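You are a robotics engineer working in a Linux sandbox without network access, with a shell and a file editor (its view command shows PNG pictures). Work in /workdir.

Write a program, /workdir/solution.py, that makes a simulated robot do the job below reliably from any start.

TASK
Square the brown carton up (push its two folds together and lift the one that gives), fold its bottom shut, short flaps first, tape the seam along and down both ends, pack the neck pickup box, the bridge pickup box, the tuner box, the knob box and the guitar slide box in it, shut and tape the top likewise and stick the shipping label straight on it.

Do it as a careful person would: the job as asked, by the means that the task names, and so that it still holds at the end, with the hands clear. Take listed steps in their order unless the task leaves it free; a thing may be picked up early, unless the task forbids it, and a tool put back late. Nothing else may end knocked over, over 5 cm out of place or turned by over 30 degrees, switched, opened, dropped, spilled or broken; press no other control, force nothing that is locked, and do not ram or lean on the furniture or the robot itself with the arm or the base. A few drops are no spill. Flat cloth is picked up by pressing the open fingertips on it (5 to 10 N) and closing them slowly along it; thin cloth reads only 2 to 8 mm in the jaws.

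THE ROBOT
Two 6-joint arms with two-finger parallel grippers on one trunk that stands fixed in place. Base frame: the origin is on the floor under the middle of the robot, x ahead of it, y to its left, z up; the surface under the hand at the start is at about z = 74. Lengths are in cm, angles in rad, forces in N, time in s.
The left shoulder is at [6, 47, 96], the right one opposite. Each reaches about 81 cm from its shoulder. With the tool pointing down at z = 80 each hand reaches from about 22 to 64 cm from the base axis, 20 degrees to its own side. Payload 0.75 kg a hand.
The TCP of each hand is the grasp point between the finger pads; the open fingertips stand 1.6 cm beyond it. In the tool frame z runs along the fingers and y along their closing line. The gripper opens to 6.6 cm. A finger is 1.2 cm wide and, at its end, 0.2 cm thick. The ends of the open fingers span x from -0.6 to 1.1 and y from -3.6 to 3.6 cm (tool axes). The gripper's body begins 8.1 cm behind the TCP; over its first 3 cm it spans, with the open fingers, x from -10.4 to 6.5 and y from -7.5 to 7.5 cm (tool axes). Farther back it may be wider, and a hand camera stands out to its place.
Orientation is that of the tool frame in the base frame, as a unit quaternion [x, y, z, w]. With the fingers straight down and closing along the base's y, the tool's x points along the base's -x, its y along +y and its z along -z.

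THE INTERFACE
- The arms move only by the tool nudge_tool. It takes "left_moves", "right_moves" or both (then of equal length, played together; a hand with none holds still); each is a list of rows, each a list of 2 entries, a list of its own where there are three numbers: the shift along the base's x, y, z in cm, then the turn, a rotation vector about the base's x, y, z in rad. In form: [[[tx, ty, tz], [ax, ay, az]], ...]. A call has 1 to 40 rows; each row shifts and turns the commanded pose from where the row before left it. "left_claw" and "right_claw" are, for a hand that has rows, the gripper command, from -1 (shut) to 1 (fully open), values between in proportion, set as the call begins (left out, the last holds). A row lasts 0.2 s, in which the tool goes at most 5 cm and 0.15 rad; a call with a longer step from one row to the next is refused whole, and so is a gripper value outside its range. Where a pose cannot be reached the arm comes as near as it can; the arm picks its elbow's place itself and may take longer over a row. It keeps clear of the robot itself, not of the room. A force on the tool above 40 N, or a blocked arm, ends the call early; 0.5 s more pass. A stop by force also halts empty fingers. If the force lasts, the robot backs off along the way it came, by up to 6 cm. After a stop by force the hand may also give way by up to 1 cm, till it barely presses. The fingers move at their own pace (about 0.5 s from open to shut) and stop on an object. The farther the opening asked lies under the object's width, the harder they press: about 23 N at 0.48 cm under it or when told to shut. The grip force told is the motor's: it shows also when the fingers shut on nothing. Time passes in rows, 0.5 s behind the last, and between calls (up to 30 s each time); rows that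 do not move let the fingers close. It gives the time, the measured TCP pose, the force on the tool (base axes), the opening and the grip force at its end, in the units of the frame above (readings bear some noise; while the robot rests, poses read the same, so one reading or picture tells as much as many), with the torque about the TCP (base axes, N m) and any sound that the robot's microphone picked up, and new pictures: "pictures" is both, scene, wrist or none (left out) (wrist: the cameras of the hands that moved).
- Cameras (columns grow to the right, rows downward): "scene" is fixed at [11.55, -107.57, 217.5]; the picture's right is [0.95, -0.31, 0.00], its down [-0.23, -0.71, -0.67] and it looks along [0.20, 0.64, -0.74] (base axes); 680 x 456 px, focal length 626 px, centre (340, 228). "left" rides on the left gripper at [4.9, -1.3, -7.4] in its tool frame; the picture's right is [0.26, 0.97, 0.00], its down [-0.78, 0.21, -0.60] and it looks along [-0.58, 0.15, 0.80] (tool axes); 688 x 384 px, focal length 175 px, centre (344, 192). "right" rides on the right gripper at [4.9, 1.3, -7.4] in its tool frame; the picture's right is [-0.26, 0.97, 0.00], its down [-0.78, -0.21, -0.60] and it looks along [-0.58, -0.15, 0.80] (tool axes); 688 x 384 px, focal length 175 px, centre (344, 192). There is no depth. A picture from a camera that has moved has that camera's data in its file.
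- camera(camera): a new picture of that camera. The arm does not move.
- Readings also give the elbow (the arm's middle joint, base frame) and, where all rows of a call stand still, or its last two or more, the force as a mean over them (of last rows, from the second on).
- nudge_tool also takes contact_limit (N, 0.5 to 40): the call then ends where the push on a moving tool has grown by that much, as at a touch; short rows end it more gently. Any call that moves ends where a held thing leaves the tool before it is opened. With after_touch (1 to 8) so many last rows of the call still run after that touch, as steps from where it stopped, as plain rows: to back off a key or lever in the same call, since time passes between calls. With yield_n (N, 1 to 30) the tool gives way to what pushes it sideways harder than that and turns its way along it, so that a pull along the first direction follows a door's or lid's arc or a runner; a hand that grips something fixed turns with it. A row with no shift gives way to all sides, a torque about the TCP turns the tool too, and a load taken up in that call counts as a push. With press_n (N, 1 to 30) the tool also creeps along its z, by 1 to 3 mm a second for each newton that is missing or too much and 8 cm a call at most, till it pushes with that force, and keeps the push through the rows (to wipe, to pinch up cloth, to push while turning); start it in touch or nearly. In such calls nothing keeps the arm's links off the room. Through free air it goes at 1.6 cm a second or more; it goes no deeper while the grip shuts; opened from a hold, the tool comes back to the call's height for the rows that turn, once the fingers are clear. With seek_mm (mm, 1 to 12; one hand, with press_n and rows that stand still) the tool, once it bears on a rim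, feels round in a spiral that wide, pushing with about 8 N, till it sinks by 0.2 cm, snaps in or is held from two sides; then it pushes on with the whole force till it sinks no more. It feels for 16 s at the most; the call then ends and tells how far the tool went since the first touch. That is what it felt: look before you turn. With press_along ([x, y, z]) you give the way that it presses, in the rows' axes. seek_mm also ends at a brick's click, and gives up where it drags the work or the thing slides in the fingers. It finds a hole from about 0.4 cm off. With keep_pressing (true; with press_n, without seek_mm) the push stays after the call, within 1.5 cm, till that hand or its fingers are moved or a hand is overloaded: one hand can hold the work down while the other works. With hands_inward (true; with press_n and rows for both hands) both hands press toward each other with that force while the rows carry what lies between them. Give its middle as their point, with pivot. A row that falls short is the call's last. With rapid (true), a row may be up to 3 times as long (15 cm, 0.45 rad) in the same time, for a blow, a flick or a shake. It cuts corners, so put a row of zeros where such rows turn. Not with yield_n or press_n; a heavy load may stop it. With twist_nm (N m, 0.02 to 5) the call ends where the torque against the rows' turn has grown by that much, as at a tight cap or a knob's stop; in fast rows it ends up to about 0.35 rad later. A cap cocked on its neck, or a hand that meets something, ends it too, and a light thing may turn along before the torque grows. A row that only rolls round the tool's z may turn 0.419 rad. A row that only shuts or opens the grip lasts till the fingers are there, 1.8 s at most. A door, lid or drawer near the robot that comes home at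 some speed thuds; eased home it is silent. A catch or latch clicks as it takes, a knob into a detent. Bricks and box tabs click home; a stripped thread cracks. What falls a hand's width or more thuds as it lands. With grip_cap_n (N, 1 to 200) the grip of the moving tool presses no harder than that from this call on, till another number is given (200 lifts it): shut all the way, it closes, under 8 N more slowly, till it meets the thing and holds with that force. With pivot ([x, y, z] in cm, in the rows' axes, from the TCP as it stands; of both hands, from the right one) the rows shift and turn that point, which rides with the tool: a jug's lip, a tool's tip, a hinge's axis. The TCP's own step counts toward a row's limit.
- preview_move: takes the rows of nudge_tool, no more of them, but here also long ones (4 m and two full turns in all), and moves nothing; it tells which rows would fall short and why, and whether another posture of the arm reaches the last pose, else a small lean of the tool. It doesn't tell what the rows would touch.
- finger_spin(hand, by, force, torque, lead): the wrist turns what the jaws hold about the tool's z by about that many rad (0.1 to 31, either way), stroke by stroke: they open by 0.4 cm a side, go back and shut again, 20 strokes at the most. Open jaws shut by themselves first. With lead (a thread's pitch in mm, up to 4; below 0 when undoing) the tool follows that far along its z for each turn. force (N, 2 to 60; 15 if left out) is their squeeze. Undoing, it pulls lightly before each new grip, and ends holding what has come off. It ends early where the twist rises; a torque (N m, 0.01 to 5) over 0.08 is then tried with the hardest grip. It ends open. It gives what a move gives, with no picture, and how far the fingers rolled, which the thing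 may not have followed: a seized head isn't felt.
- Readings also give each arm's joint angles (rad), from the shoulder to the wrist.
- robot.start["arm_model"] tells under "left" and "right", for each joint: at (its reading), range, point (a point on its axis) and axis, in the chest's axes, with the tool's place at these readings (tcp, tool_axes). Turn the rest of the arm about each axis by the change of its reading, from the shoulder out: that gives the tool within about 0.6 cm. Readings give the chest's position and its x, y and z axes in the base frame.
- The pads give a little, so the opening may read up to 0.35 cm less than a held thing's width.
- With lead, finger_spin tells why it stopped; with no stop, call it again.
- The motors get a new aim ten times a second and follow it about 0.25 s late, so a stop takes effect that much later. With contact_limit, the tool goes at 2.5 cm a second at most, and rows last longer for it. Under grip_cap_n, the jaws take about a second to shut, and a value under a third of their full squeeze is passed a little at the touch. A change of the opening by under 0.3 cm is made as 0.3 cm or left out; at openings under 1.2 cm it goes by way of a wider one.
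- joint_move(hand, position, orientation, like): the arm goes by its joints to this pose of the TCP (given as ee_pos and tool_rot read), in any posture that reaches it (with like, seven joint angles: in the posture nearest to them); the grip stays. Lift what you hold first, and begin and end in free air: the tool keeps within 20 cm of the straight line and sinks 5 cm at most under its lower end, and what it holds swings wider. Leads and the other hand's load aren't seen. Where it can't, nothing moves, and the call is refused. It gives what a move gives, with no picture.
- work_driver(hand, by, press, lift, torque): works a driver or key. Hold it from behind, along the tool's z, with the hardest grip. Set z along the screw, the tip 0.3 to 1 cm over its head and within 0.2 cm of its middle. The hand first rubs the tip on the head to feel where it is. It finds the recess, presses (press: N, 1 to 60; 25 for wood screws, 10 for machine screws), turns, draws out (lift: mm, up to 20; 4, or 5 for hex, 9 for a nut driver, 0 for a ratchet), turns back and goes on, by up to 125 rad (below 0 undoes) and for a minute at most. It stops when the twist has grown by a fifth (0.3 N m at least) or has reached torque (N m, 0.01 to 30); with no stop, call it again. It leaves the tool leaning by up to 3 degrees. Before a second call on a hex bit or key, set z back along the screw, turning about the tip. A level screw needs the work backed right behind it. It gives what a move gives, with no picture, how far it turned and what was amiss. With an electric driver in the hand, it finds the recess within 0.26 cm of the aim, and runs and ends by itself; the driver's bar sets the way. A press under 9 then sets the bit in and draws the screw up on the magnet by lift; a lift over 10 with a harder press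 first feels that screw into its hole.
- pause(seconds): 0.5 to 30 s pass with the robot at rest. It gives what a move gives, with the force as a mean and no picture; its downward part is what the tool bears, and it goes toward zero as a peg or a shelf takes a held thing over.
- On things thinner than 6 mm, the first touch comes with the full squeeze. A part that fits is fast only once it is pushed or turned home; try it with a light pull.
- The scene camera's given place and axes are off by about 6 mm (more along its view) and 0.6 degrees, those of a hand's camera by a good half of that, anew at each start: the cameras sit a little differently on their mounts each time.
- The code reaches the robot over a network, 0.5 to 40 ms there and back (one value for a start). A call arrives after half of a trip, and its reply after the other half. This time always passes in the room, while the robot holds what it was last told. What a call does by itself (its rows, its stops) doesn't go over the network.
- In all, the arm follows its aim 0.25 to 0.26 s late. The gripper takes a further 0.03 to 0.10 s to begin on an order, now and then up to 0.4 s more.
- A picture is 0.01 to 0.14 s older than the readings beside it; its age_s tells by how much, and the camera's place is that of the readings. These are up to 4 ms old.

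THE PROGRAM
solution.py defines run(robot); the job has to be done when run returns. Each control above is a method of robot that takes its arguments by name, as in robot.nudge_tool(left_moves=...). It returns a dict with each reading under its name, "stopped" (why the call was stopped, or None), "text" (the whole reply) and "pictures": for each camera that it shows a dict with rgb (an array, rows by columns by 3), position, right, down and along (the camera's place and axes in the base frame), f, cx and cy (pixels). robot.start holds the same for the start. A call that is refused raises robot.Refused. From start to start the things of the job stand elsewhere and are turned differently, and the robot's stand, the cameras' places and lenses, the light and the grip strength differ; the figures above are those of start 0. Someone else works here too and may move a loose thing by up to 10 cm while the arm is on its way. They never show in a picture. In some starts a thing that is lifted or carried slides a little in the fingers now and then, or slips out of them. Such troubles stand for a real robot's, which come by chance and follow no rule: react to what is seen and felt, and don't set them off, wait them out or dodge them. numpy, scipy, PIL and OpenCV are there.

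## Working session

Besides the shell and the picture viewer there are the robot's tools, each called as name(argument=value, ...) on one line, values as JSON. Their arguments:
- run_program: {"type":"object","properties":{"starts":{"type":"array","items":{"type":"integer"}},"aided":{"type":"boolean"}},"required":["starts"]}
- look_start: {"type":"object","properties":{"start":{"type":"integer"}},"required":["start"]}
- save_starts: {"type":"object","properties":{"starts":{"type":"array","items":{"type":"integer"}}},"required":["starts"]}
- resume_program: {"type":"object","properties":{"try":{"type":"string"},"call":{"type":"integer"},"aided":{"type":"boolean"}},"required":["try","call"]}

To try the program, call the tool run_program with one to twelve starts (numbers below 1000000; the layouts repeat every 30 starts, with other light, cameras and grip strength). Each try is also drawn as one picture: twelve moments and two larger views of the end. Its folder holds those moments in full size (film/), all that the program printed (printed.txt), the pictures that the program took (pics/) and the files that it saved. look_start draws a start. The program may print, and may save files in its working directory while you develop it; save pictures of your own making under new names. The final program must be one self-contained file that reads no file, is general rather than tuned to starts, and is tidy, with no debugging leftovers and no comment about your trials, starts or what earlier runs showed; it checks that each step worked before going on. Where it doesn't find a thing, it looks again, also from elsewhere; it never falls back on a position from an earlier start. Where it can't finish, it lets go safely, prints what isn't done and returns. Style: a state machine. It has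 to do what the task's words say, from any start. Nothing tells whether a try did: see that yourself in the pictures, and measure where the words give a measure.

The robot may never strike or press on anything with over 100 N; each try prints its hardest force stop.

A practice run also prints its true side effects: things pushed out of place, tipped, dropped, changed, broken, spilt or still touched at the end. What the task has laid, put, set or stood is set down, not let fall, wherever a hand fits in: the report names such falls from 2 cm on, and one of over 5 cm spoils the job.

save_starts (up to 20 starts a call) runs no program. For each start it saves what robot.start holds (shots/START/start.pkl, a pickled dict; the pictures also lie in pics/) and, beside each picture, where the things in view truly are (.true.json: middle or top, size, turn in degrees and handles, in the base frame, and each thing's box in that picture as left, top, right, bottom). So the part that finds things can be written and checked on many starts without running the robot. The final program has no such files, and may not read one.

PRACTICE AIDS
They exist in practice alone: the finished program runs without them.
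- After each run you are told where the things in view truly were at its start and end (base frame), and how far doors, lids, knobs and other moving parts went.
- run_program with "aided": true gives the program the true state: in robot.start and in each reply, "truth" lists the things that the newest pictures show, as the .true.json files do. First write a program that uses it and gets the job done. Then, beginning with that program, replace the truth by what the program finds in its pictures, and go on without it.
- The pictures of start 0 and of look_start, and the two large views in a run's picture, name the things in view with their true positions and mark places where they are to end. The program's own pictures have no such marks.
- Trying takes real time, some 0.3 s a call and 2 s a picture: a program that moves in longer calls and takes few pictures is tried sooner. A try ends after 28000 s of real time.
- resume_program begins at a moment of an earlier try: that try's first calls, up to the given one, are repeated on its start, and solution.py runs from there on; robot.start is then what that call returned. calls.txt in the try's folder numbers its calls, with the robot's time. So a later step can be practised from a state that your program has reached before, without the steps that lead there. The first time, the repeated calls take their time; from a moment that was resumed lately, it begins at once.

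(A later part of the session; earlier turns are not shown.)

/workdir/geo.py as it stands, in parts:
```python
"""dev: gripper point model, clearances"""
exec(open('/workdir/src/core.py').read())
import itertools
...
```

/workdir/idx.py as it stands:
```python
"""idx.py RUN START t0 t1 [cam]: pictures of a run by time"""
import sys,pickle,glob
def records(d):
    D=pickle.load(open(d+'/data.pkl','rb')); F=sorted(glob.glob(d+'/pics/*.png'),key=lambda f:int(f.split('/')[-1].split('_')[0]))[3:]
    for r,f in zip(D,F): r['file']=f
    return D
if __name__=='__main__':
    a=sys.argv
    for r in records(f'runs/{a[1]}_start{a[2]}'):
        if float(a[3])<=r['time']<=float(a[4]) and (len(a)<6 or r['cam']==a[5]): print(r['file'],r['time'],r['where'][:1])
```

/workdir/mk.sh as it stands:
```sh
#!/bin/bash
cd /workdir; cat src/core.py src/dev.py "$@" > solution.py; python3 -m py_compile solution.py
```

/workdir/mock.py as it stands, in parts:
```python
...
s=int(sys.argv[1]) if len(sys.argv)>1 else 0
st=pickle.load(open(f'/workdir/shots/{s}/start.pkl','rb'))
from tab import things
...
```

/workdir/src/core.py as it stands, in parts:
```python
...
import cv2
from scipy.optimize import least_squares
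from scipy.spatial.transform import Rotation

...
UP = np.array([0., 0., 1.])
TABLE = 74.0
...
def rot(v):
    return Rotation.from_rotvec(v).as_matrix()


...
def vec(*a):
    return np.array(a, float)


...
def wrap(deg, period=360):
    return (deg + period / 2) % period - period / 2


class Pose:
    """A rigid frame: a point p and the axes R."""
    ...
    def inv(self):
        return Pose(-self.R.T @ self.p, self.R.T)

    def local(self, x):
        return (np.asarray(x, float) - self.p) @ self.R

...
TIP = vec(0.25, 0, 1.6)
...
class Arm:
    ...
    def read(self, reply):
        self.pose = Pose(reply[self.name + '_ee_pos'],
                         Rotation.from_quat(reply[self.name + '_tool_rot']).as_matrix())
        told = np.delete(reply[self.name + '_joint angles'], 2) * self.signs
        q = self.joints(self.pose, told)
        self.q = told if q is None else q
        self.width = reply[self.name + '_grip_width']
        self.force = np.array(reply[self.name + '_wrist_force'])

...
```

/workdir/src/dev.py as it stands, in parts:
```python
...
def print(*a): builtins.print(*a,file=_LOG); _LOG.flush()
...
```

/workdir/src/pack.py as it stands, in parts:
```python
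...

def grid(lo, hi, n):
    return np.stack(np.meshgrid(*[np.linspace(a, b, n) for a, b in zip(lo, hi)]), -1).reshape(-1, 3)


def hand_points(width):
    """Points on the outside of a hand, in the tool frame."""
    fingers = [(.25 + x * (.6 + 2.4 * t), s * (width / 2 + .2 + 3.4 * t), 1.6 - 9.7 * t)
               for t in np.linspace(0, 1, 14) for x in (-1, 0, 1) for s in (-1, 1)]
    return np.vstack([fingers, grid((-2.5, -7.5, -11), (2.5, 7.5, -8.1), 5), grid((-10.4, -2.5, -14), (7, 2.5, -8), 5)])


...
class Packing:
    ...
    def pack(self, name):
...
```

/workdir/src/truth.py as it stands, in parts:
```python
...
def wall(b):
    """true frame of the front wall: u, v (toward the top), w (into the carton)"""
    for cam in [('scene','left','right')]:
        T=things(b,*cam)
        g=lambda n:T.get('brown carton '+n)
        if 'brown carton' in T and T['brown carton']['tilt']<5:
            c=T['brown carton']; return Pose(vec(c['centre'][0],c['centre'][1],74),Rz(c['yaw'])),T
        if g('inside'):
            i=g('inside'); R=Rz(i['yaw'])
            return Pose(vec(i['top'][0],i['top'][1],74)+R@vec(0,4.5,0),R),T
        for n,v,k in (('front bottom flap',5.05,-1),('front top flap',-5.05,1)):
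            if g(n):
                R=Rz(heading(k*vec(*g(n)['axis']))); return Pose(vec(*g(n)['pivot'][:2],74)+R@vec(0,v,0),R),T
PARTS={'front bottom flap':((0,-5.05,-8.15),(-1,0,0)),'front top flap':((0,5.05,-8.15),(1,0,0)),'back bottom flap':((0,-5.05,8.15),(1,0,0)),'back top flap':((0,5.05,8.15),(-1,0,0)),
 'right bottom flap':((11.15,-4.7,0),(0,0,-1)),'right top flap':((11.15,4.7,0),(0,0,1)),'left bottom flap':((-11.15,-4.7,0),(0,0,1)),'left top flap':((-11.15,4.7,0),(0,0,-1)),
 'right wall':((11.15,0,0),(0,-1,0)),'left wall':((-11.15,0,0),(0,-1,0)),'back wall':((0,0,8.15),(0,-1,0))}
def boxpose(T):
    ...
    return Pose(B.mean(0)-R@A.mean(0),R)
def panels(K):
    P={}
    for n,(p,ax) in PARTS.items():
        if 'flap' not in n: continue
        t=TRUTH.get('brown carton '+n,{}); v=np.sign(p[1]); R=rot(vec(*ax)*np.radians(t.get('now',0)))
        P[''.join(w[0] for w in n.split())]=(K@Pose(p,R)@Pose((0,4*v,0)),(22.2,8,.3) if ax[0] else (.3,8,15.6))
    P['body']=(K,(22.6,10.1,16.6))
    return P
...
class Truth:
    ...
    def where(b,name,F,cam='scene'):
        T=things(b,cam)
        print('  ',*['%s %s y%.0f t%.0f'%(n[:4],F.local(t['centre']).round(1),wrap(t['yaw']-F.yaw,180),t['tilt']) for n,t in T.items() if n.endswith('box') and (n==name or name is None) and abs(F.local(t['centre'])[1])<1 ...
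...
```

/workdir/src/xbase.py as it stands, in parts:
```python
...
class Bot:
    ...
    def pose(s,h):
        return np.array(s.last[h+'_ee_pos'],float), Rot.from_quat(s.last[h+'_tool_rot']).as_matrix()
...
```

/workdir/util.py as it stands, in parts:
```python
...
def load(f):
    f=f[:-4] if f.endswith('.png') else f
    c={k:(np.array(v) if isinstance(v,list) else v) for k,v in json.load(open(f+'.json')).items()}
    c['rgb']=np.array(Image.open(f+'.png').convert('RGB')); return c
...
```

View /workdir/pics/v.png

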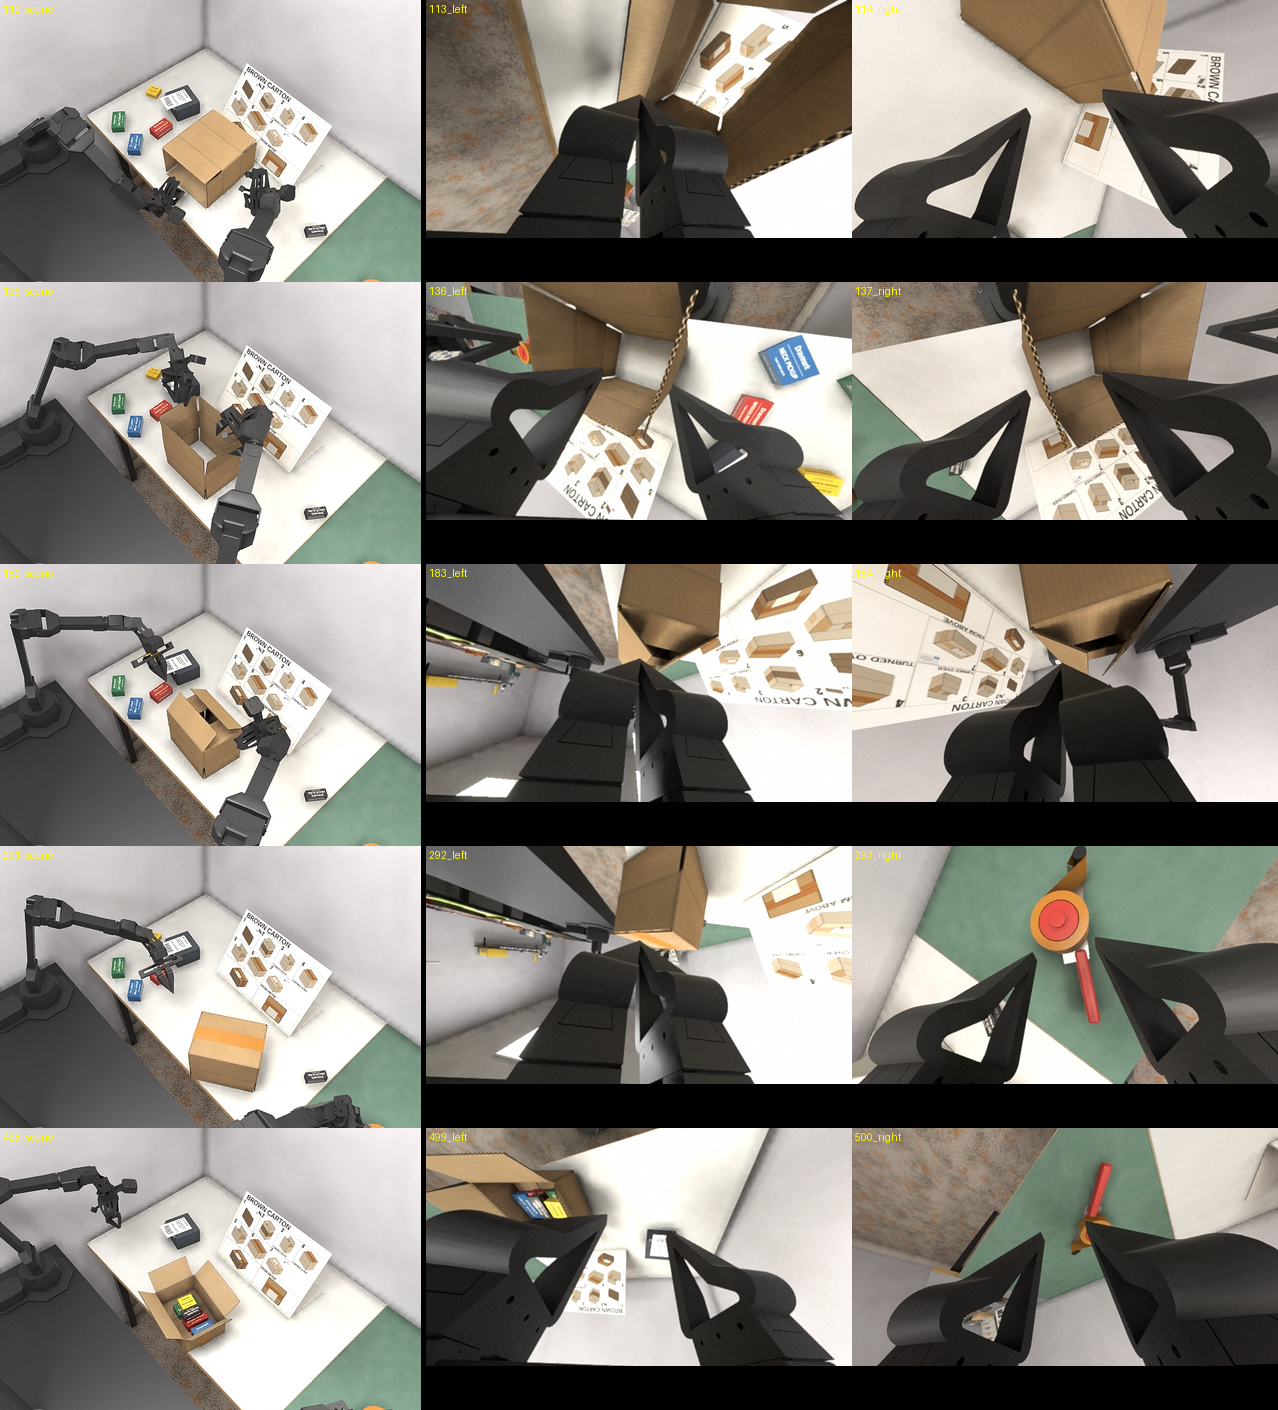

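```bash
cd /workdir; cat > src/see.py <<'EOF'


# ---------------------------------------------------------------- seeing

NONE, CARD, ORANGE, YELLOW, RED, BLUE, GREEN, BLACK, WHITE = range(9)
# Per colour: the hue and its tolerance (degrees in the plane of log R/G and log B/G), and the least saturation.
TINTS = np.array([(0, 1, 9), (-58, 20, .19), (-62, 22, .3), (-80, 16, .3), (-6, 26, .28), (139, 35, .17),
                  (-148, 35, .19), (0, 1, 9), (0, 1, 9)], np.float32)


def likeness(shade, colour):
    """From -1 to 1: how much the log colours look like `colour`; 0 where the dark robot may hide it."""
    r, b, light = shade[..., 0] - shade[..., 1], shade[..., 2] - shade[..., 1], shade.mean(-1)
    hue, width, least = np.moveaxis(TINTS[colour], -1, 0)
    saturation, off = np.hypot(r, b), np.abs(wrap(np.degrees(np.arctan2(b, r)) - hue))
    grey = np.clip((.26 - saturation) / .1, 0, 1)
    dark = np.clip((-.62 - light) / .25, 0, 1) * grey
    like = np.clip(np.minimum((saturation / least - 1) * 3, (1 - off / width) * 4), -1, 1)
    like = np.where(like < 0, like * (1 - dark), like)
    like = np.where(colour == BLACK, 2 * np.clip((-.45 - light) / .35, 0, 1) * grey - 1, like)
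    return np.where(colour == WHITE, 2 * np.clip((light + .5) / .3, 0, 1) * grey - 1, like)


class View:
    """A picture in log colours, with its camera's frame; `slack` tells how far off that frame may be."""

    def __init__(self, picture, arm=None, white=None):
        self.told = Pose(picture['position'], np.array([picture[k] for k in ('right', 'down', 'along')]).T)
        self.f, self.centre = picture['f'], vec(picture['cx'], picture['cy']) - .5
        self.pivot, self.error = arm.pose(TIP) if arm else vec(45, 0, TABLE), np.zeros(6)
        self.shade = np.log(cv2.GaussianBlur(picture['rgb'].astype(np.float32), (0, 0), .6) + 8)
        self.open = np.ones(self.shade.shape[:2], np.float32)
        for side in (-1, 1) if arm else ():
            finger = [(.25 + x * a, side * (arm.width / 2 + y), z) for a, b, z in ((.75, .35, 1.7), (2.2, 3.4, -3), (2.2, 3.4, -5.5))
                      for x in (-1, 1) for y in (-.1, b)]
            cv2.fillConvexPoly(self.open, cv2.convexHull(self.project(arm.pose(finger)).clip(-5e3, 5e3).astype(np.int32)), 0)
        self.white = self.table_colour() if white is None else white
        self.shade -= self.white

    def frame(self, error=None):
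        error = self.error if error is None else error
        R = rot(np.radians(error[3:]))
        return Pose(self.pivot + error[:3] + R @ (self.told.p - self.pivot), R @ self.told.R)

    def project(self, points, error=None):
        x = self.frame(error).local(points)
        return self.centre + self.f * x[..., :2] / np.maximum(x[..., 2:], .3)

    def rays(self, pixels):
        return np.concatenate([(pixels - self.centre) / self.f, np.ones_like(pixels[..., :1])], -1) @ self.frame().R.T

    def ground(self, pixels, height):
        """The points at a height that are seen at these pixels."""
        eye, rays = self.frame().p, self.rays(np.asarray(pixels, float))
        return eye + rays * (height - eye[2]) / np.minimum(rays[..., 2:], -1e-3)

    def sample(self, image, pixels):
        pixels = np.atleast_3d(pixels).astype(np.float32) if pixels.ndim == 3 else pixels[None].astype(np.float32)
        return cv2.remap(image, pixels, None, cv2.INTER_LINEAR)

    def at(self, points):
        """The log colours seen at those of the points that are in the picture."""
        pixels = self.project(points)
        return self.sample(self.shade, pixels)[0][self.sample(self.open, pixels)[0] > .99]

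    def table_colour(self):
        shades = self.at(grid((33, -40, TABLE), (66, 58, TABLE), (30, 60, 1)))
        light = shades.mean(1)
        return np.median(shades[light >= np.percentile(light, 65)], 0)


def grid(lo, hi, n):
    return np.stack(np.meshgrid(*map(np.linspace, lo, hi, np.broadcast_to(n, 3))), -1).reshape(-1, 3)


# A shape is an array of flat faces. A face is four rows: its middle, two half axes, and (colour, roundness, 0).

def face(middle, a, b, colour, round_=0):
    return np.array([[middle, a, b, (colour, round_, 0)]], float)


def block(middle, size, colour):
    half = np.diag(size) / 2
    return np.vstack([face(middle + s * half[i], half[i - 1], half[i - 2], colour) for i in range(3) for s in (-1, 1)])


def drum(x, y, radius, low, high, colour, sides=16):
    """An upright cylinder."""
    out = [vec(np.cos(a), np.sin(a), 0) * radius for a in np.arange(sides) * 2 * np.pi / sides]
    wall = [face(vec(x, y, (low + high) / 2) + (a + b) / 2, (a - b) / 2, UP * (high - low) / 2, colour)
            for a, b in zip(out, out[1:] + out[:1])]
    return np.vstack(wall + [face((x, y, z), (radius, 0, 0), (0, radius, 0), colour, 1) for z in (low, high)])


def posed(faces, pose):
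    faces = faces.copy()
    faces[:, :3] = faces[:, :3] @ pose.R.T
    faces[:, 0] += pose.p
    return faces


def first_hits(faces, eye, rays, size=1.):
    """Per ray: the depth and the index of the first face that it meets (inf and -1 where there is none)."""
    duals = np.linalg.inv(np.stack([faces[:, 1], faces[:, 2], np.cross(faces[:, 1], faces[:, 2])], -1))
    start, way = np.einsum('fij,fj->if', duals, eye - faces[:, 0]), (duals @ rays.T).T.transpose(1, 0, 2)
    depth = -start[2] / np.where(np.abs(way[2]) < 1e-9, 1e-9, way[2])
    a, b = np.abs(start[0] + depth * way[0]), np.abs(start[1] + depth * way[1])
    depth = np.where((np.where(faces[:, 3, 1] > 0, np.hypot(a, b), np.maximum(a, b)) < size) & (depth > 0), depth, np.inf)
    return depth.min(1), np.where(np.isfinite(depth.min(1)), depth.argmin(1), -1)


class Outline:
    """Points on those edges of a shape that show in a view, each with its normal and the colours beside it."""

    def __init__(self, faces, view):
        eye, spots = view.frame(), []
        spacing = np.clip(np.linalg.norm(faces[:, 0] - eye.p, axis=1).min() * 4 / view.f, .3, 1.2)
        for i, (_, a, b, (_, round_, _)) in enumerate(faces):
            n, m = (int(2 * np.linalg.norm(v) / spacing) + 1 for v in (a, b))
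            if round_:
                t = np.arange(3 * n) * 2 * np.pi / (3 * n)
                spots.append(np.c_[t * 0 + i, np.cos(t), np.sin(t), -np.sin(t), np.cos(t)])
                continue
            for side in (-1, 1):
                s, t = (np.arange(n) + .5) * 2 / n - 1, (np.arange(m) + .5) * 2 / m - 1
                spots += [np.outer(s, (0, 1, 0, 0, 0)) + (i, 0, side, 1, 0), np.outer(t, (0, 0, 1, 0, 0)) + (i, side, 0, 0, 1)]
        self.spots = np.vstack(spots)
        points = self.points(faces)
        pixels, depth = view.project(points), eye.local(points)[:, 2]
        keep = np.flatnonzero((depth > 2.5) & (np.abs(pixels - view.centre) < view.centre + 25).all(1))
        keep = keep[first_hits(faces, eye.p, view.rays(pixels[keep]), .99)[0] > depth[keep] - .35]
        self.spots, points, pixels, depth = self.spots[keep], points[keep], pixels[keep], depth[keep]
        owner = faces[self.spots[:, 0].astype(int)]
        run = view.project(points + .01 * (owner[:, 1] * self.spots[:, 3:4] + owner[:, 2] * self.spots[:, 4:5])) - pixels
        normals = run[:, ::-1] * (1, -1) / (np.linalg.norm(run, axis=1, keepdims=True) + 1e-9)
        beside = np.maximum(1.5, .22 * view.f / depth)[:, None] * normals
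        (near, one), (far, other) = (first_hits(faces, eye.p, view.rays(pixels + s * beside)) for s in (-1, 1))
        facing = np.cross(faces[:, 1], faces[:, 2])
        facing /= np.linalg.norm(facing, axis=1, keepdims=True)
        colours = np.where(np.c_[one, other] < 0, NONE, faces[np.c_[one, other], 3, 0]).astype(int)
        step = np.abs(np.minimum(near, 1e4) - np.minimum(far, 1e4)) > 2
        shows = (one != other) & ((colours[:, 0] != colours[:, 1]) | step | (np.abs((facing[one] * facing[other]).sum(1)) < .87))
        keep = np.flatnonzero(shows)
        keep = keep[np.unique(np.c_[pixels // 4, np.abs(normals[:, 0]) > .7][keep], axis=0, return_index=True)[1]]
        self.spots, self.pixels, self.normals, self.colours = self.spots[keep], pixels[keep], normals[keep], colours[keep]

    def points(self, faces):
        owner = faces[self.spots[:, 0].astype(int)]
        return owner[:, 0] + owner[:, 1] * self.spots[:, 1:2] + owner[:, 2] * self.spots[:, 2:3]

    def evidence(self, view, reach):
        """Per point and per pixel of shift along its normal: how well the picture shows that edge, and if it can."""
        if not len(self.pixels):
            return np.zeros((2, 0, 2 * reach + 1), np.float32)
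        line = self.pixels[:, None] + self.normals[:, None] * np.arange(-reach - 5, reach + 6)[:, None]
        aside = self.normals[:, None, ::-1] * (1.5, -1.5)
        shade = sum(view.sample(view.shade, line + s * aside) for s in (-1, 0, 1)) / 3
        slope = np.linalg.norm(shade[:, 6:-4] - shade[:, 4:-6], axis=2)
        edge = slope ** 2 / (slope ** 2 + .01) * (slope / (maximum_filter1d(slope, 7, 1) + 1e-6)) ** 2
        sides = []
        for colour in self.colours.T:
            like = uniform_filter1d(likeness(shade, colour[:, None]), 3, 1) * (colour[:, None] != NONE)
            sides.append((like[:, 2:-8], like[:, 8:-2]))
        (a, b), (c, d) = sides
        contrast = (a - b + d - c) / 2 / (self.colours != NONE).sum(1, keepdims=True)
        score = np.where(self.colours[:, :1] == self.colours[:, 1:], .7 * edge * np.maximum(0, np.minimum(a, b)),
                         np.maximum(contrast, -.2) * (.4 + .6 * edge))
        clear = minimum_filter1d(view.sample(view.open, line), 7, 1)[:, 5:-5] > .99
        return np.array([np.where(clear, score, .15), clear], np.float32)


def support(faces, views):
    """The summed evidence for a shape where it is, and the number of its edge points in sight."""
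    found = [Outline(faces, view).evidence(view, 1) for view in views]
    return sum((e[0] * e[1]).max(1).sum() for e in found), sum(e[1, :, 1].sum() for e in found)


def fit(shape, guess, spread, views, slack=None, rounds=3):
    """The most likely figures for `shape(figures)`, near `guess`. With `slack`, the views' frames are fitted too."""
    n, rng = len(guess), np.random.default_rng(0)
    prior = np.r_[guess, [e for view in views for e in view.error]]
    spread = np.r_[spread, np.broadcast_to(0 if slack is None else slack, (len(views), 6)).ravel()]
    free = np.flatnonzero(spread)
    at, scatter = np.zeros(len(free)), np.eye(len(free))
    for turn in range(rounds):
        x = prior.copy()
        x[free] += at * spread[free]
        faces, slopes, tables = shape(x[:n]), [], []
        others = {k: shape(x[:n] + .02 * spread[k] * (np.arange(n) == k)) for k in free[free < n]}
        for i, view in enumerate(views):
            view.error = x[n + 6 * i:n + 6 * i + 6]
            outline = Outline(faces, view)
            points = outline.points(faces)
            moved = [view.project(outline.points(others[k])) if k < n else
                     view.project(points, view.error + .02 * spread[k] * (np.arange(6) == k - n - 6 * i)) for k in free]
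            slopes.append(((np.array(moved) - outline.pixels) * outline.normals).sum(2).T / .02)
            tables.append((outline, view))
        slopes = np.vstack(slopes)
        if len(slopes) < 5:
            break
        wander = lambda: np.sqrt(((slopes @ scatter) * slopes).sum(1))
        reach = int(np.clip(2.5 * np.percentile(wander(), 80), 5, 60))
        table = np.vstack([outline.evidence(view, reach)[0] for outline, view in tables])
        table = np.pad(table, ((0, 0), (1, 1)))
        rows, mean = np.arange(len(table)) * table.shape[1], at
        for _ in range(5 + len(free) // 2):
            blur = np.median(wander()) / 3
            soft = gaussian_filter1d(maximum_filter1d(table, 1 + 2 * int(blur / 2), 1), max(blur / 2, .5), 1).ravel()
            tries = rng.multivariate_normal(mean, scatter, 150 + 40 * len(free), method='cholesky')
            tries[0] = mean
            shift = np.clip((tries - at).astype(np.float32) @ slopes.T.astype(np.float32) + reach + 1.5, 0, 2 * reach + 2)
            merit = .4 * soft[rows + shift.astype(int)].sum(1) - (tries ** 2).sum(1) / 2
            best = tries[np.argsort(-merit)[:len(tries) // 9]]
            scatter = .3 * scatter + .7 * (best - mean).T @ (best - mean) / len(best) + 1e-8 * np.eye(len(free))
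            mean = best.mean(0)
        at, scatter = mean, scatter + np.eye(len(free)) * (.3 if turn == 0 else .08) ** 2
    prior[free] += at * spread[free]
    for i, view in enumerate(views):
        view.error = prior[n + 6 * i:n + 6 * i + 6]
    return prior[:n]


def carton_faces(angle, upper, lower):
    """The carton in its level frame: walls at `angle`, and both ends' flaps (left, right, near, far) so far folded."""
    s, c = np.sin(np.radians(angle)), np.cos(np.radians(angle))
    short, long = vec(s, -c, 0), vec(0, 1, 0)
    walls = [(long * 11.15 + (.15 * c, 0, 0), short, vec(c, s, 0)), (-long * 11.15 - (.15 * c, 0, 0), short, -vec(c, s, 0)),
             (-short * 8.15 - (.15 * c, 0, 0), long, vec(-1, 0, 0)), (short * 8.15 + (.15 * c, 0, 0), long, vec(1, 0, 0))]
    faces = []
    for i, (middle, along, out) in enumerate(walls):
        wall, flap, hinge = (8.27, 7.8, 4.75) if i < 2 else (11.27, 11.1, 5.1)
        faces.append((middle + out * .12, along * wall, UP * hinge, (CARD, 0, 0)))
        for end, fold in ((UP, np.radians(upper[i])), (-UP, np.radians(lower[i]))):
            run, rise = end * np.cos(fold) - out * np.sin(fold), out * np.cos(fold) + end * np.sin(fold)
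            faces.append((middle + end * (hinge - .05) + rise * .12 + run * 4, along * flap, run * 4, (CARD, 0, 0)))
    return np.array(faces, float)
EOF
python3 - <<'EOF'
s=open('/workdir/src/core.py').read()
s=s.replace("from scipy.optimize import least_squares\n","from scipy.ndimage import gaussian_filter1d, maximum_filter1d, minimum_filter1d, uniform_filter1d\n")
open('/workdir/src/core.py','w').write(s)
s=open('/workdir/src/pack.py').read()
a=s.index("def grid("); b=s.index("def hand_points")
open('/workdir/src/pack.py','w').write(s[:a]+s[b:])
EOF
sed -i 's#cat src/core.py src/dev.py#cat src/core.py src/see.py src/dev.py#' mk.sh
cat > vt.py <<'EOF'
"""dev: offline perception bench"""
import os
os.environ['OPENBLAS_NUM_THREADS']='1'
import pickle,time,sys
from PIL import Image
from idx import records
for f in ('core','see'): exec(open(f'/workdir/src/{f}.py').read())
cv2.setNumThreads(1)
np.set_printoptions(precision=2,suppress=True,linewidth=170,legacy='1.25')
_t=open('/workdir/src/truth.py').read(); exec(_t[_t.index('PARTS='):_t.index('def panels')])
class FakeArm:
    def __init__(s,p,R,w): s.pose=Pose(p,R); s.width=w
def start_views(s):
    st=pickle.load(open(f'/workdir/shots/{s}/start.pkl','rb')); V={}
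    for c,p in st['pictures'].items():
        V[c]=View(p,None if c=='scene' else FakeArm(st[c+'_ee_pos'],Rotation.from_quat(st[c+'_tool_rot']).as_matrix(),6.6)); V[c].rgb=p['rgb']
    return V
def view_of(r,W):
    p=dict(r['pic'],rgb=np.array(Image.open(r['file']).convert('RGB'))); c=r['cam']
    v=View(p,None if c=='scene' else FakeArm(*r['hands'][c]),W[c].white); v.rgb=p['rgb']; v.name=r['file'].split('/')[-1]; return v
def true_carton(D,i):
    """level frame, wall angle, upper and lower flap angles at record i"""
    T={}; now={}
    for r in D[:i+4]:
        if r['time']>D[i]['time']: break
        for t in r['truth']:
            if 'now' in t: now[t['name'][13:]]=t['now']
            if r['time']==D[i]['time']: T[t['name']]=t
    wl=[T['brown carton '+n]['now'] if n!='back wall' else 180-T['brown carton '+n]['now'] for n in ('right wall','left wall','back wall') if 'brown carton '+n in T]
    if not wl: return None
    th=wl[0]; s,c=np.sin(np.radians(th)),np.cos(np.radians(th)); M=np.array([[1,0,c],[0,1,0],[0,0,s]])
    A=[];B=[];a=[];bb=[]
    for n,(p,ax) in PARTS.items():
        t=T.get('brown carton '+n)
        if t:
            off=.15*c*(1 if n.split()[0] in('left','back') else -1)
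            A.append(M@p+(0,0,off));B.append(t['centre' if 'wall' in n else 'pivot']);a.append(M@ax);bb.append(t['axis'])
    if len(A)<3: return None
    A,B,a,bb=(np.array(x,float) for x in (A,B,a,bb))
    R=Rotation.align_vectors(np.vstack([B-B.mean(0),bb*8]),np.vstack([A-A.mean(0),a*8]))[0].as_matrix()
    K=Pose(B.mean(0)-R@A.mean(0),R)
    F=K@Pose(R=np.array([[0,-1,0],[0,0,-1],[1,0,0.]]))
    fl=lambda e:[now.get(n+' '+e+' flap',0) for n in ('left','right','front','back')]
    return F,th,fl('bottom'),fl('top')
def draw(v,faces,col=(0,255,0),im=None,k=1):
    if im is None:
        im=v.rgb.copy(); im[v.open<.5]=(im[v.open<.5]*.7+(0,0,60)).astype(np.uint8); im=cv2.resize(im,None,fx=k,fy=k,interpolation=cv2.INTER_CUBIC)
        cv2.putText(im,getattr(v,'name',''),(3,12),0,.4,(255,255,0))
    o=Outline(faces,v)
    for p in o.pixels: cv2.circle(im,tuple(((p+.5)*k-.5).round().astype(int).tolist()),1,col,-1)
    return im
def sheet(ims,cols=3,scale=1,out='/workdir/pics/v.png'):
    w=max(i.shape[1] for i in ims);h=max(i.shape[0] for i in ims); S=np.zeros((h*((len(ims)+cols-1)//cols),w*cols,3),np.uint8)
    for k,i in enumerate(ims): S[h*(k//cols):h*(k//cols)+i.shape[0],w*(k%cols):w*(k%cols)+i.shape[1]]=i
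    Image.fromarray(cv2.resize(S,None,fx=scale,fy=scale,interpolation=cv2.INTER_AREA)).save(out)
EOF
cat > t_a.py <<'EOF'
exec(open('vt.py').read())
run,s=sys.argv[1:3]; D=records(f'runs/{run}_start{s}'); W=start_views(s); ims=[]; seen=set()
for i,r in enumerate(D):
    key=(r['cam'],r['where'][0] if r['where'] else '')
    if key in seen or r['cam']=='scene' and len(sys.argv)<4: continue
    tc=true_carton(D,i)
    if not tc: continue
    seen.add(key); v=view_of(r,W); faces=posed(carton_faces(*tc[1:]),tc[0]); s0=support(faces,[v])
    if s0[1]<40: continue
    im=draw(v,faces,(255,0,0)); t=time.time()
    fit(lambda x:faces,[],[],[v],(.8,.8,.6,3,3,3) if r['cam']!='scene' else (1.5,1.5,1,.3,.3,.5)); t=time.time()-t
    s1=support(faces,[v]); ims.append(draw(v,faces,im=im))
    R=np.eye(3) if r['cam']=='scene' else r['hands'][r['cam']][1]
    print(v.name,key[1],'%.2fs'%t,'q %.2f/%d -> %.2f/%d'%(s0[0]/s0[1],s0[1],s1[0]/max(1,s1[1]),s1[1]),v.error,'tool',v.error[3:]@R)
sheet(ims[2:26:2],3,.66)
EOF
python3 t_a.py 106 21
```

```text
003_left.png see_flat:503 0.01s q 0.30/74 -> 0.95/71 [ 0.04 -0.26  0.09 -2.21 -1.14 -1.7 ] tool [ 1.79 -1.94  1.45]
011_right.png take_gun:402 0.01s q 0.00/43 -> 0.64/46 [-0.37  0.8   0.32  1.15  1.35  0.67] tool [-1.44  1.21  0.21]
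031_left.png carry_flat:417 0.01s q 0.27/73 -> 0.95/70 [ 0.03 -0.24  0.1  -2.23 -1.16 -1.7 ] tool [ 1.8  -1.97  1.45]
044_left.png carry_flat:429 0.02s q 0.23/133 -> 0.76/137 [-0.17  0.01 -0.09 -3.1  -0.39  1.08] tool [ 1.1  -2.77 -1.44]
045_right.png carry_flat:429 0.01s q 0.46/85 -> 0.66/82 [ 0.11 -0.08  0.01 -0.39  0.68 -0.9 ] tool [0.66 0.03 1.  ]
068_left.png open_tube:432 0.02s q 0.11/95 -> 0.88/96 [ 0.09  0.04  0.2  -2.7  -0.86  0.18] tool [ 0.76 -2.71 -0.39]
069_right.png open_tube:432 0.01s q 0.46/92 -> 0.80/95 [ 0.17 -0.27 -0.25  0.49  0.96 -0.47] tool [0.12 0.86 0.78]
085_left.png open_tube:443 0.02s q 0.02/104 -> 0.69/105 [-0.48  0.18 -0.28 -0.25  2.37  0.06] tool [ 2.37 -0.04 -0.22]
086_right.png open_tube:443 0.02s q 0.69/105 -> 0.80/107 [-0.21 -0.02 -0.19  0.13 -0.27 -0.63] tool [-0.3  -0.36  0.52]
092_left.png open_tube:450 0.04s q 0.19/355 -> 0.48/354 [-0.7   0.28 -0.23 -0.33  2.54 -0.3 ] tool [ 2.55 -0.37 -0.09]
093_right.png open_tube:450 0.02s q 0.37/115 -> 0.94/96 [-0.35 -0.05 -0.28 -1.71  0.59 -1.49] tool [ 1.45 -1.58  0.95]
100_left.png open_tube:455 0.03s q 0.18/238 -> 0.69/247 [-1.3  -0.66  0.31  0.19  3.58  0.91] tool [ 3.56  0.96 -0.35]
101_right.png open_tube:455 0.02s q 0.51/161 -> 0.88/158 [ 0.27  0.18 -0.68 -0.14  0.26 -1.28] tool [-0.03 -0.88  0.98]
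113_left.png stand_up:571 0.03s q 0.21/243 -> 0.85/248 [-0.98  0.07  0.18 -0.06  3.1  -0.71] tool [ 3.11 -0.53  0.4 ]
114_right.png stand_up:571 0.02s q 0.31/140 -> 0.88/147 [ 0.23  0.25 -0.55 -1.18  0.37 -1.35] tool [ 0.91 -1.34  0.85]
125_left.png stand_up:578 0.04s q 0.20/326 -> 0.55/310 [-0.63  0.97 -0.81  1.07  2.44 -0.13] tool [-0.17  2.37  1.21]
126_right.png stand_up:578 0.03s q 0.17/266 -> 0.65/243 [-0.11 -0.1  -0.75  2.1   0.88  3.76] tool [-4.18  0.74  1.12]
136_left.png tuck:615 0.04s q 0.36/331 -> 0.61/377 [ 0.01  0.24  0.43 -4.03 -1.13 -1.  ] tool [ 3.58 -0.6   2.3 ]
137_right.png tuck:615 0.04s q 0.27/364 -> 0.63/349 [-0.28  0.57 -0.82  0.31 -1.17 -1.38] tool [-0.49 -1.64  0.66]
158_left.png tuck:630 0.04s q 0.06/184 -> 0.50/168 [ 0.63  0.24  0.22 -2.02 -2.63 -0.89] tool [-0.45 -0.59  3.35]
159_right.png tuck:630 0.02s q 0.48/258 -> 0.66/260 [ 0.44  0.65 -0.27 -0.28  0.73 -1.  ] tool [0.14 0.27 1.23]
166_left.png tuck:637 0.05s q 0.21/355 -> 0.51/313 [ 0.81 -0.48  0.24 -3.03 -2.07  0.92] tool [-1.43 -3.09  1.66]
167_right.png tuck:637 0.03s q 0.29/349 -> 0.58/364 [-0.09  0.61 -0.03  1.37 -0.83 -1.85] tool [ 1.59 -1.55  1.04]
173_left.png tuck:642 0.03s q 0.10/223 -> 0.73/194 [ 0.73  0.31  0.44 -3.87 -2.61  1.07] tool [-1.69 -3.95  2.13]
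174_right.png tuck:642 0.03s q 0.20/233 -> 0.56/225 [-0.36  0.28 -0.44 -0.13 -0.74 -1.4 ] tool [1.56 0.07 0.29]
183_left.png shift:673 0.02s q 0.19/207 -> 0.59/222 [ 0.12  0.5   0.35 -4.2  -3.49  1.5 ] tool [-3.83 -3.84  1.63]
184_right.png shift:673 0.02s q 0.47/255 -> 0.48/260 [ 0.01  0.05 -0.56  0.96 -1.07 -0.16] tool [ 0.75 -1.07 -0.61]
202_left.png seal:985 0.02s q 0.14/262 -> 0.51/229 [ 0.26  1.05  0.59 -0.96 -1.82  2.44] tool [-2.61 -1.83  0.2 ]
203_right.png seal:985 0.02s q 0.20/226 -> 0.47/242 [-0.64  0.3  -0.48 -1.05  0.01 -2.19] tool [1.93 0.85 1.22]
289_left.png seal:986 0.02s q 0.06/180 -> 0.67/211 [ 0.68  0.03  0.82 -2.33 -1.69  1.52] tool [-2.56 -1.79  0.93]
292_left.png flip:683 0.02s q 0.06/180 -> 0.67/213 [ 0.68  0.06  0.8  -2.42 -1.76  1.49] tool [-2.58 -1.86  1.02]
313_left.png splay:814 0.02s q 0.06/207 -> 0.71/191 [ 0.27  0.88  0.96 -3.1  -2.35 -0.14] tool [-0.51 -3.09  2.31]
314_right.png splay:814 0.02s q 0.06/162 -> 0.66/171 [-0.27  0.69 -0.67 -3.55  1.08  0.55] tool [-0.81  3.55  0.9 ]
320_left.png splay:818 0.03s q 0.23/301 -> 0.57/306 [-0.42 -0.21  0.18 -3.25 -0.25 -1.72] tool [ 3.28 -0.87  1.42]
321_right.png splay:818 0.03s q 0.36/293 -> 0.55/293 [-0.1   0.42 -0.72  1.91 -1.66 -0.24] tool [-2.15 -1.29  0.45]
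329_left.png splay:822 0.04s q 0.14/336 -> 0.63/334 [-0.43 -0.09  0.29 -3.41 -0.4  -1.88] tool [ 3.43 -1.01  1.59]
330_right.png splay:822 0.04s q 0.28/340 -> 0.57/382 [-0.18  0.96 -0.11  0.64 -1.04 -0.97] tool [-0.74 -0.9   1.03]
340_left.png splay:828 0.03s q 0.19/298 -> 0.65/288 [-0.06  0.01  0.47 -2.55 -1.52 -2.14] tool [ 1.98 -2.48  1.82]
344_left.png pack:914 0.03s q 0.19/299 -> 0.68/284 [-0.11 -0.22  0.19 -2.59 -1.46 -2.  ] tool [ 2.01 -2.44  1.68]
368_left.png pack:927 0.05s q 0.27/418 -> 0.48/427 [-0.22 -0.32  0.71 -2.46  0.85 -1.64] tool [2.76 0.48 1.27]
499_left.png gather:930 0.03s q 0.32/145 -> 0.61/161 [ 0.08 -0.2   0.15 -2.63 -1.51 -2.1 ] tool [ 2.06 -2.46  1.82]
557_left.png  0.03s q 0.16/372 -> 0.56/356 [ 0.23  0.7   1.03 -3.17 -2.23  0.51] tool [-1.15 -2.91  2.34]
558_right.png  0.02s q 0.02/71 -> 0.53/66 [ 0.18 -0.04  0.25  1.25 -0.86 -1.54] tool [ 1.37 -0.68  1.53]
```

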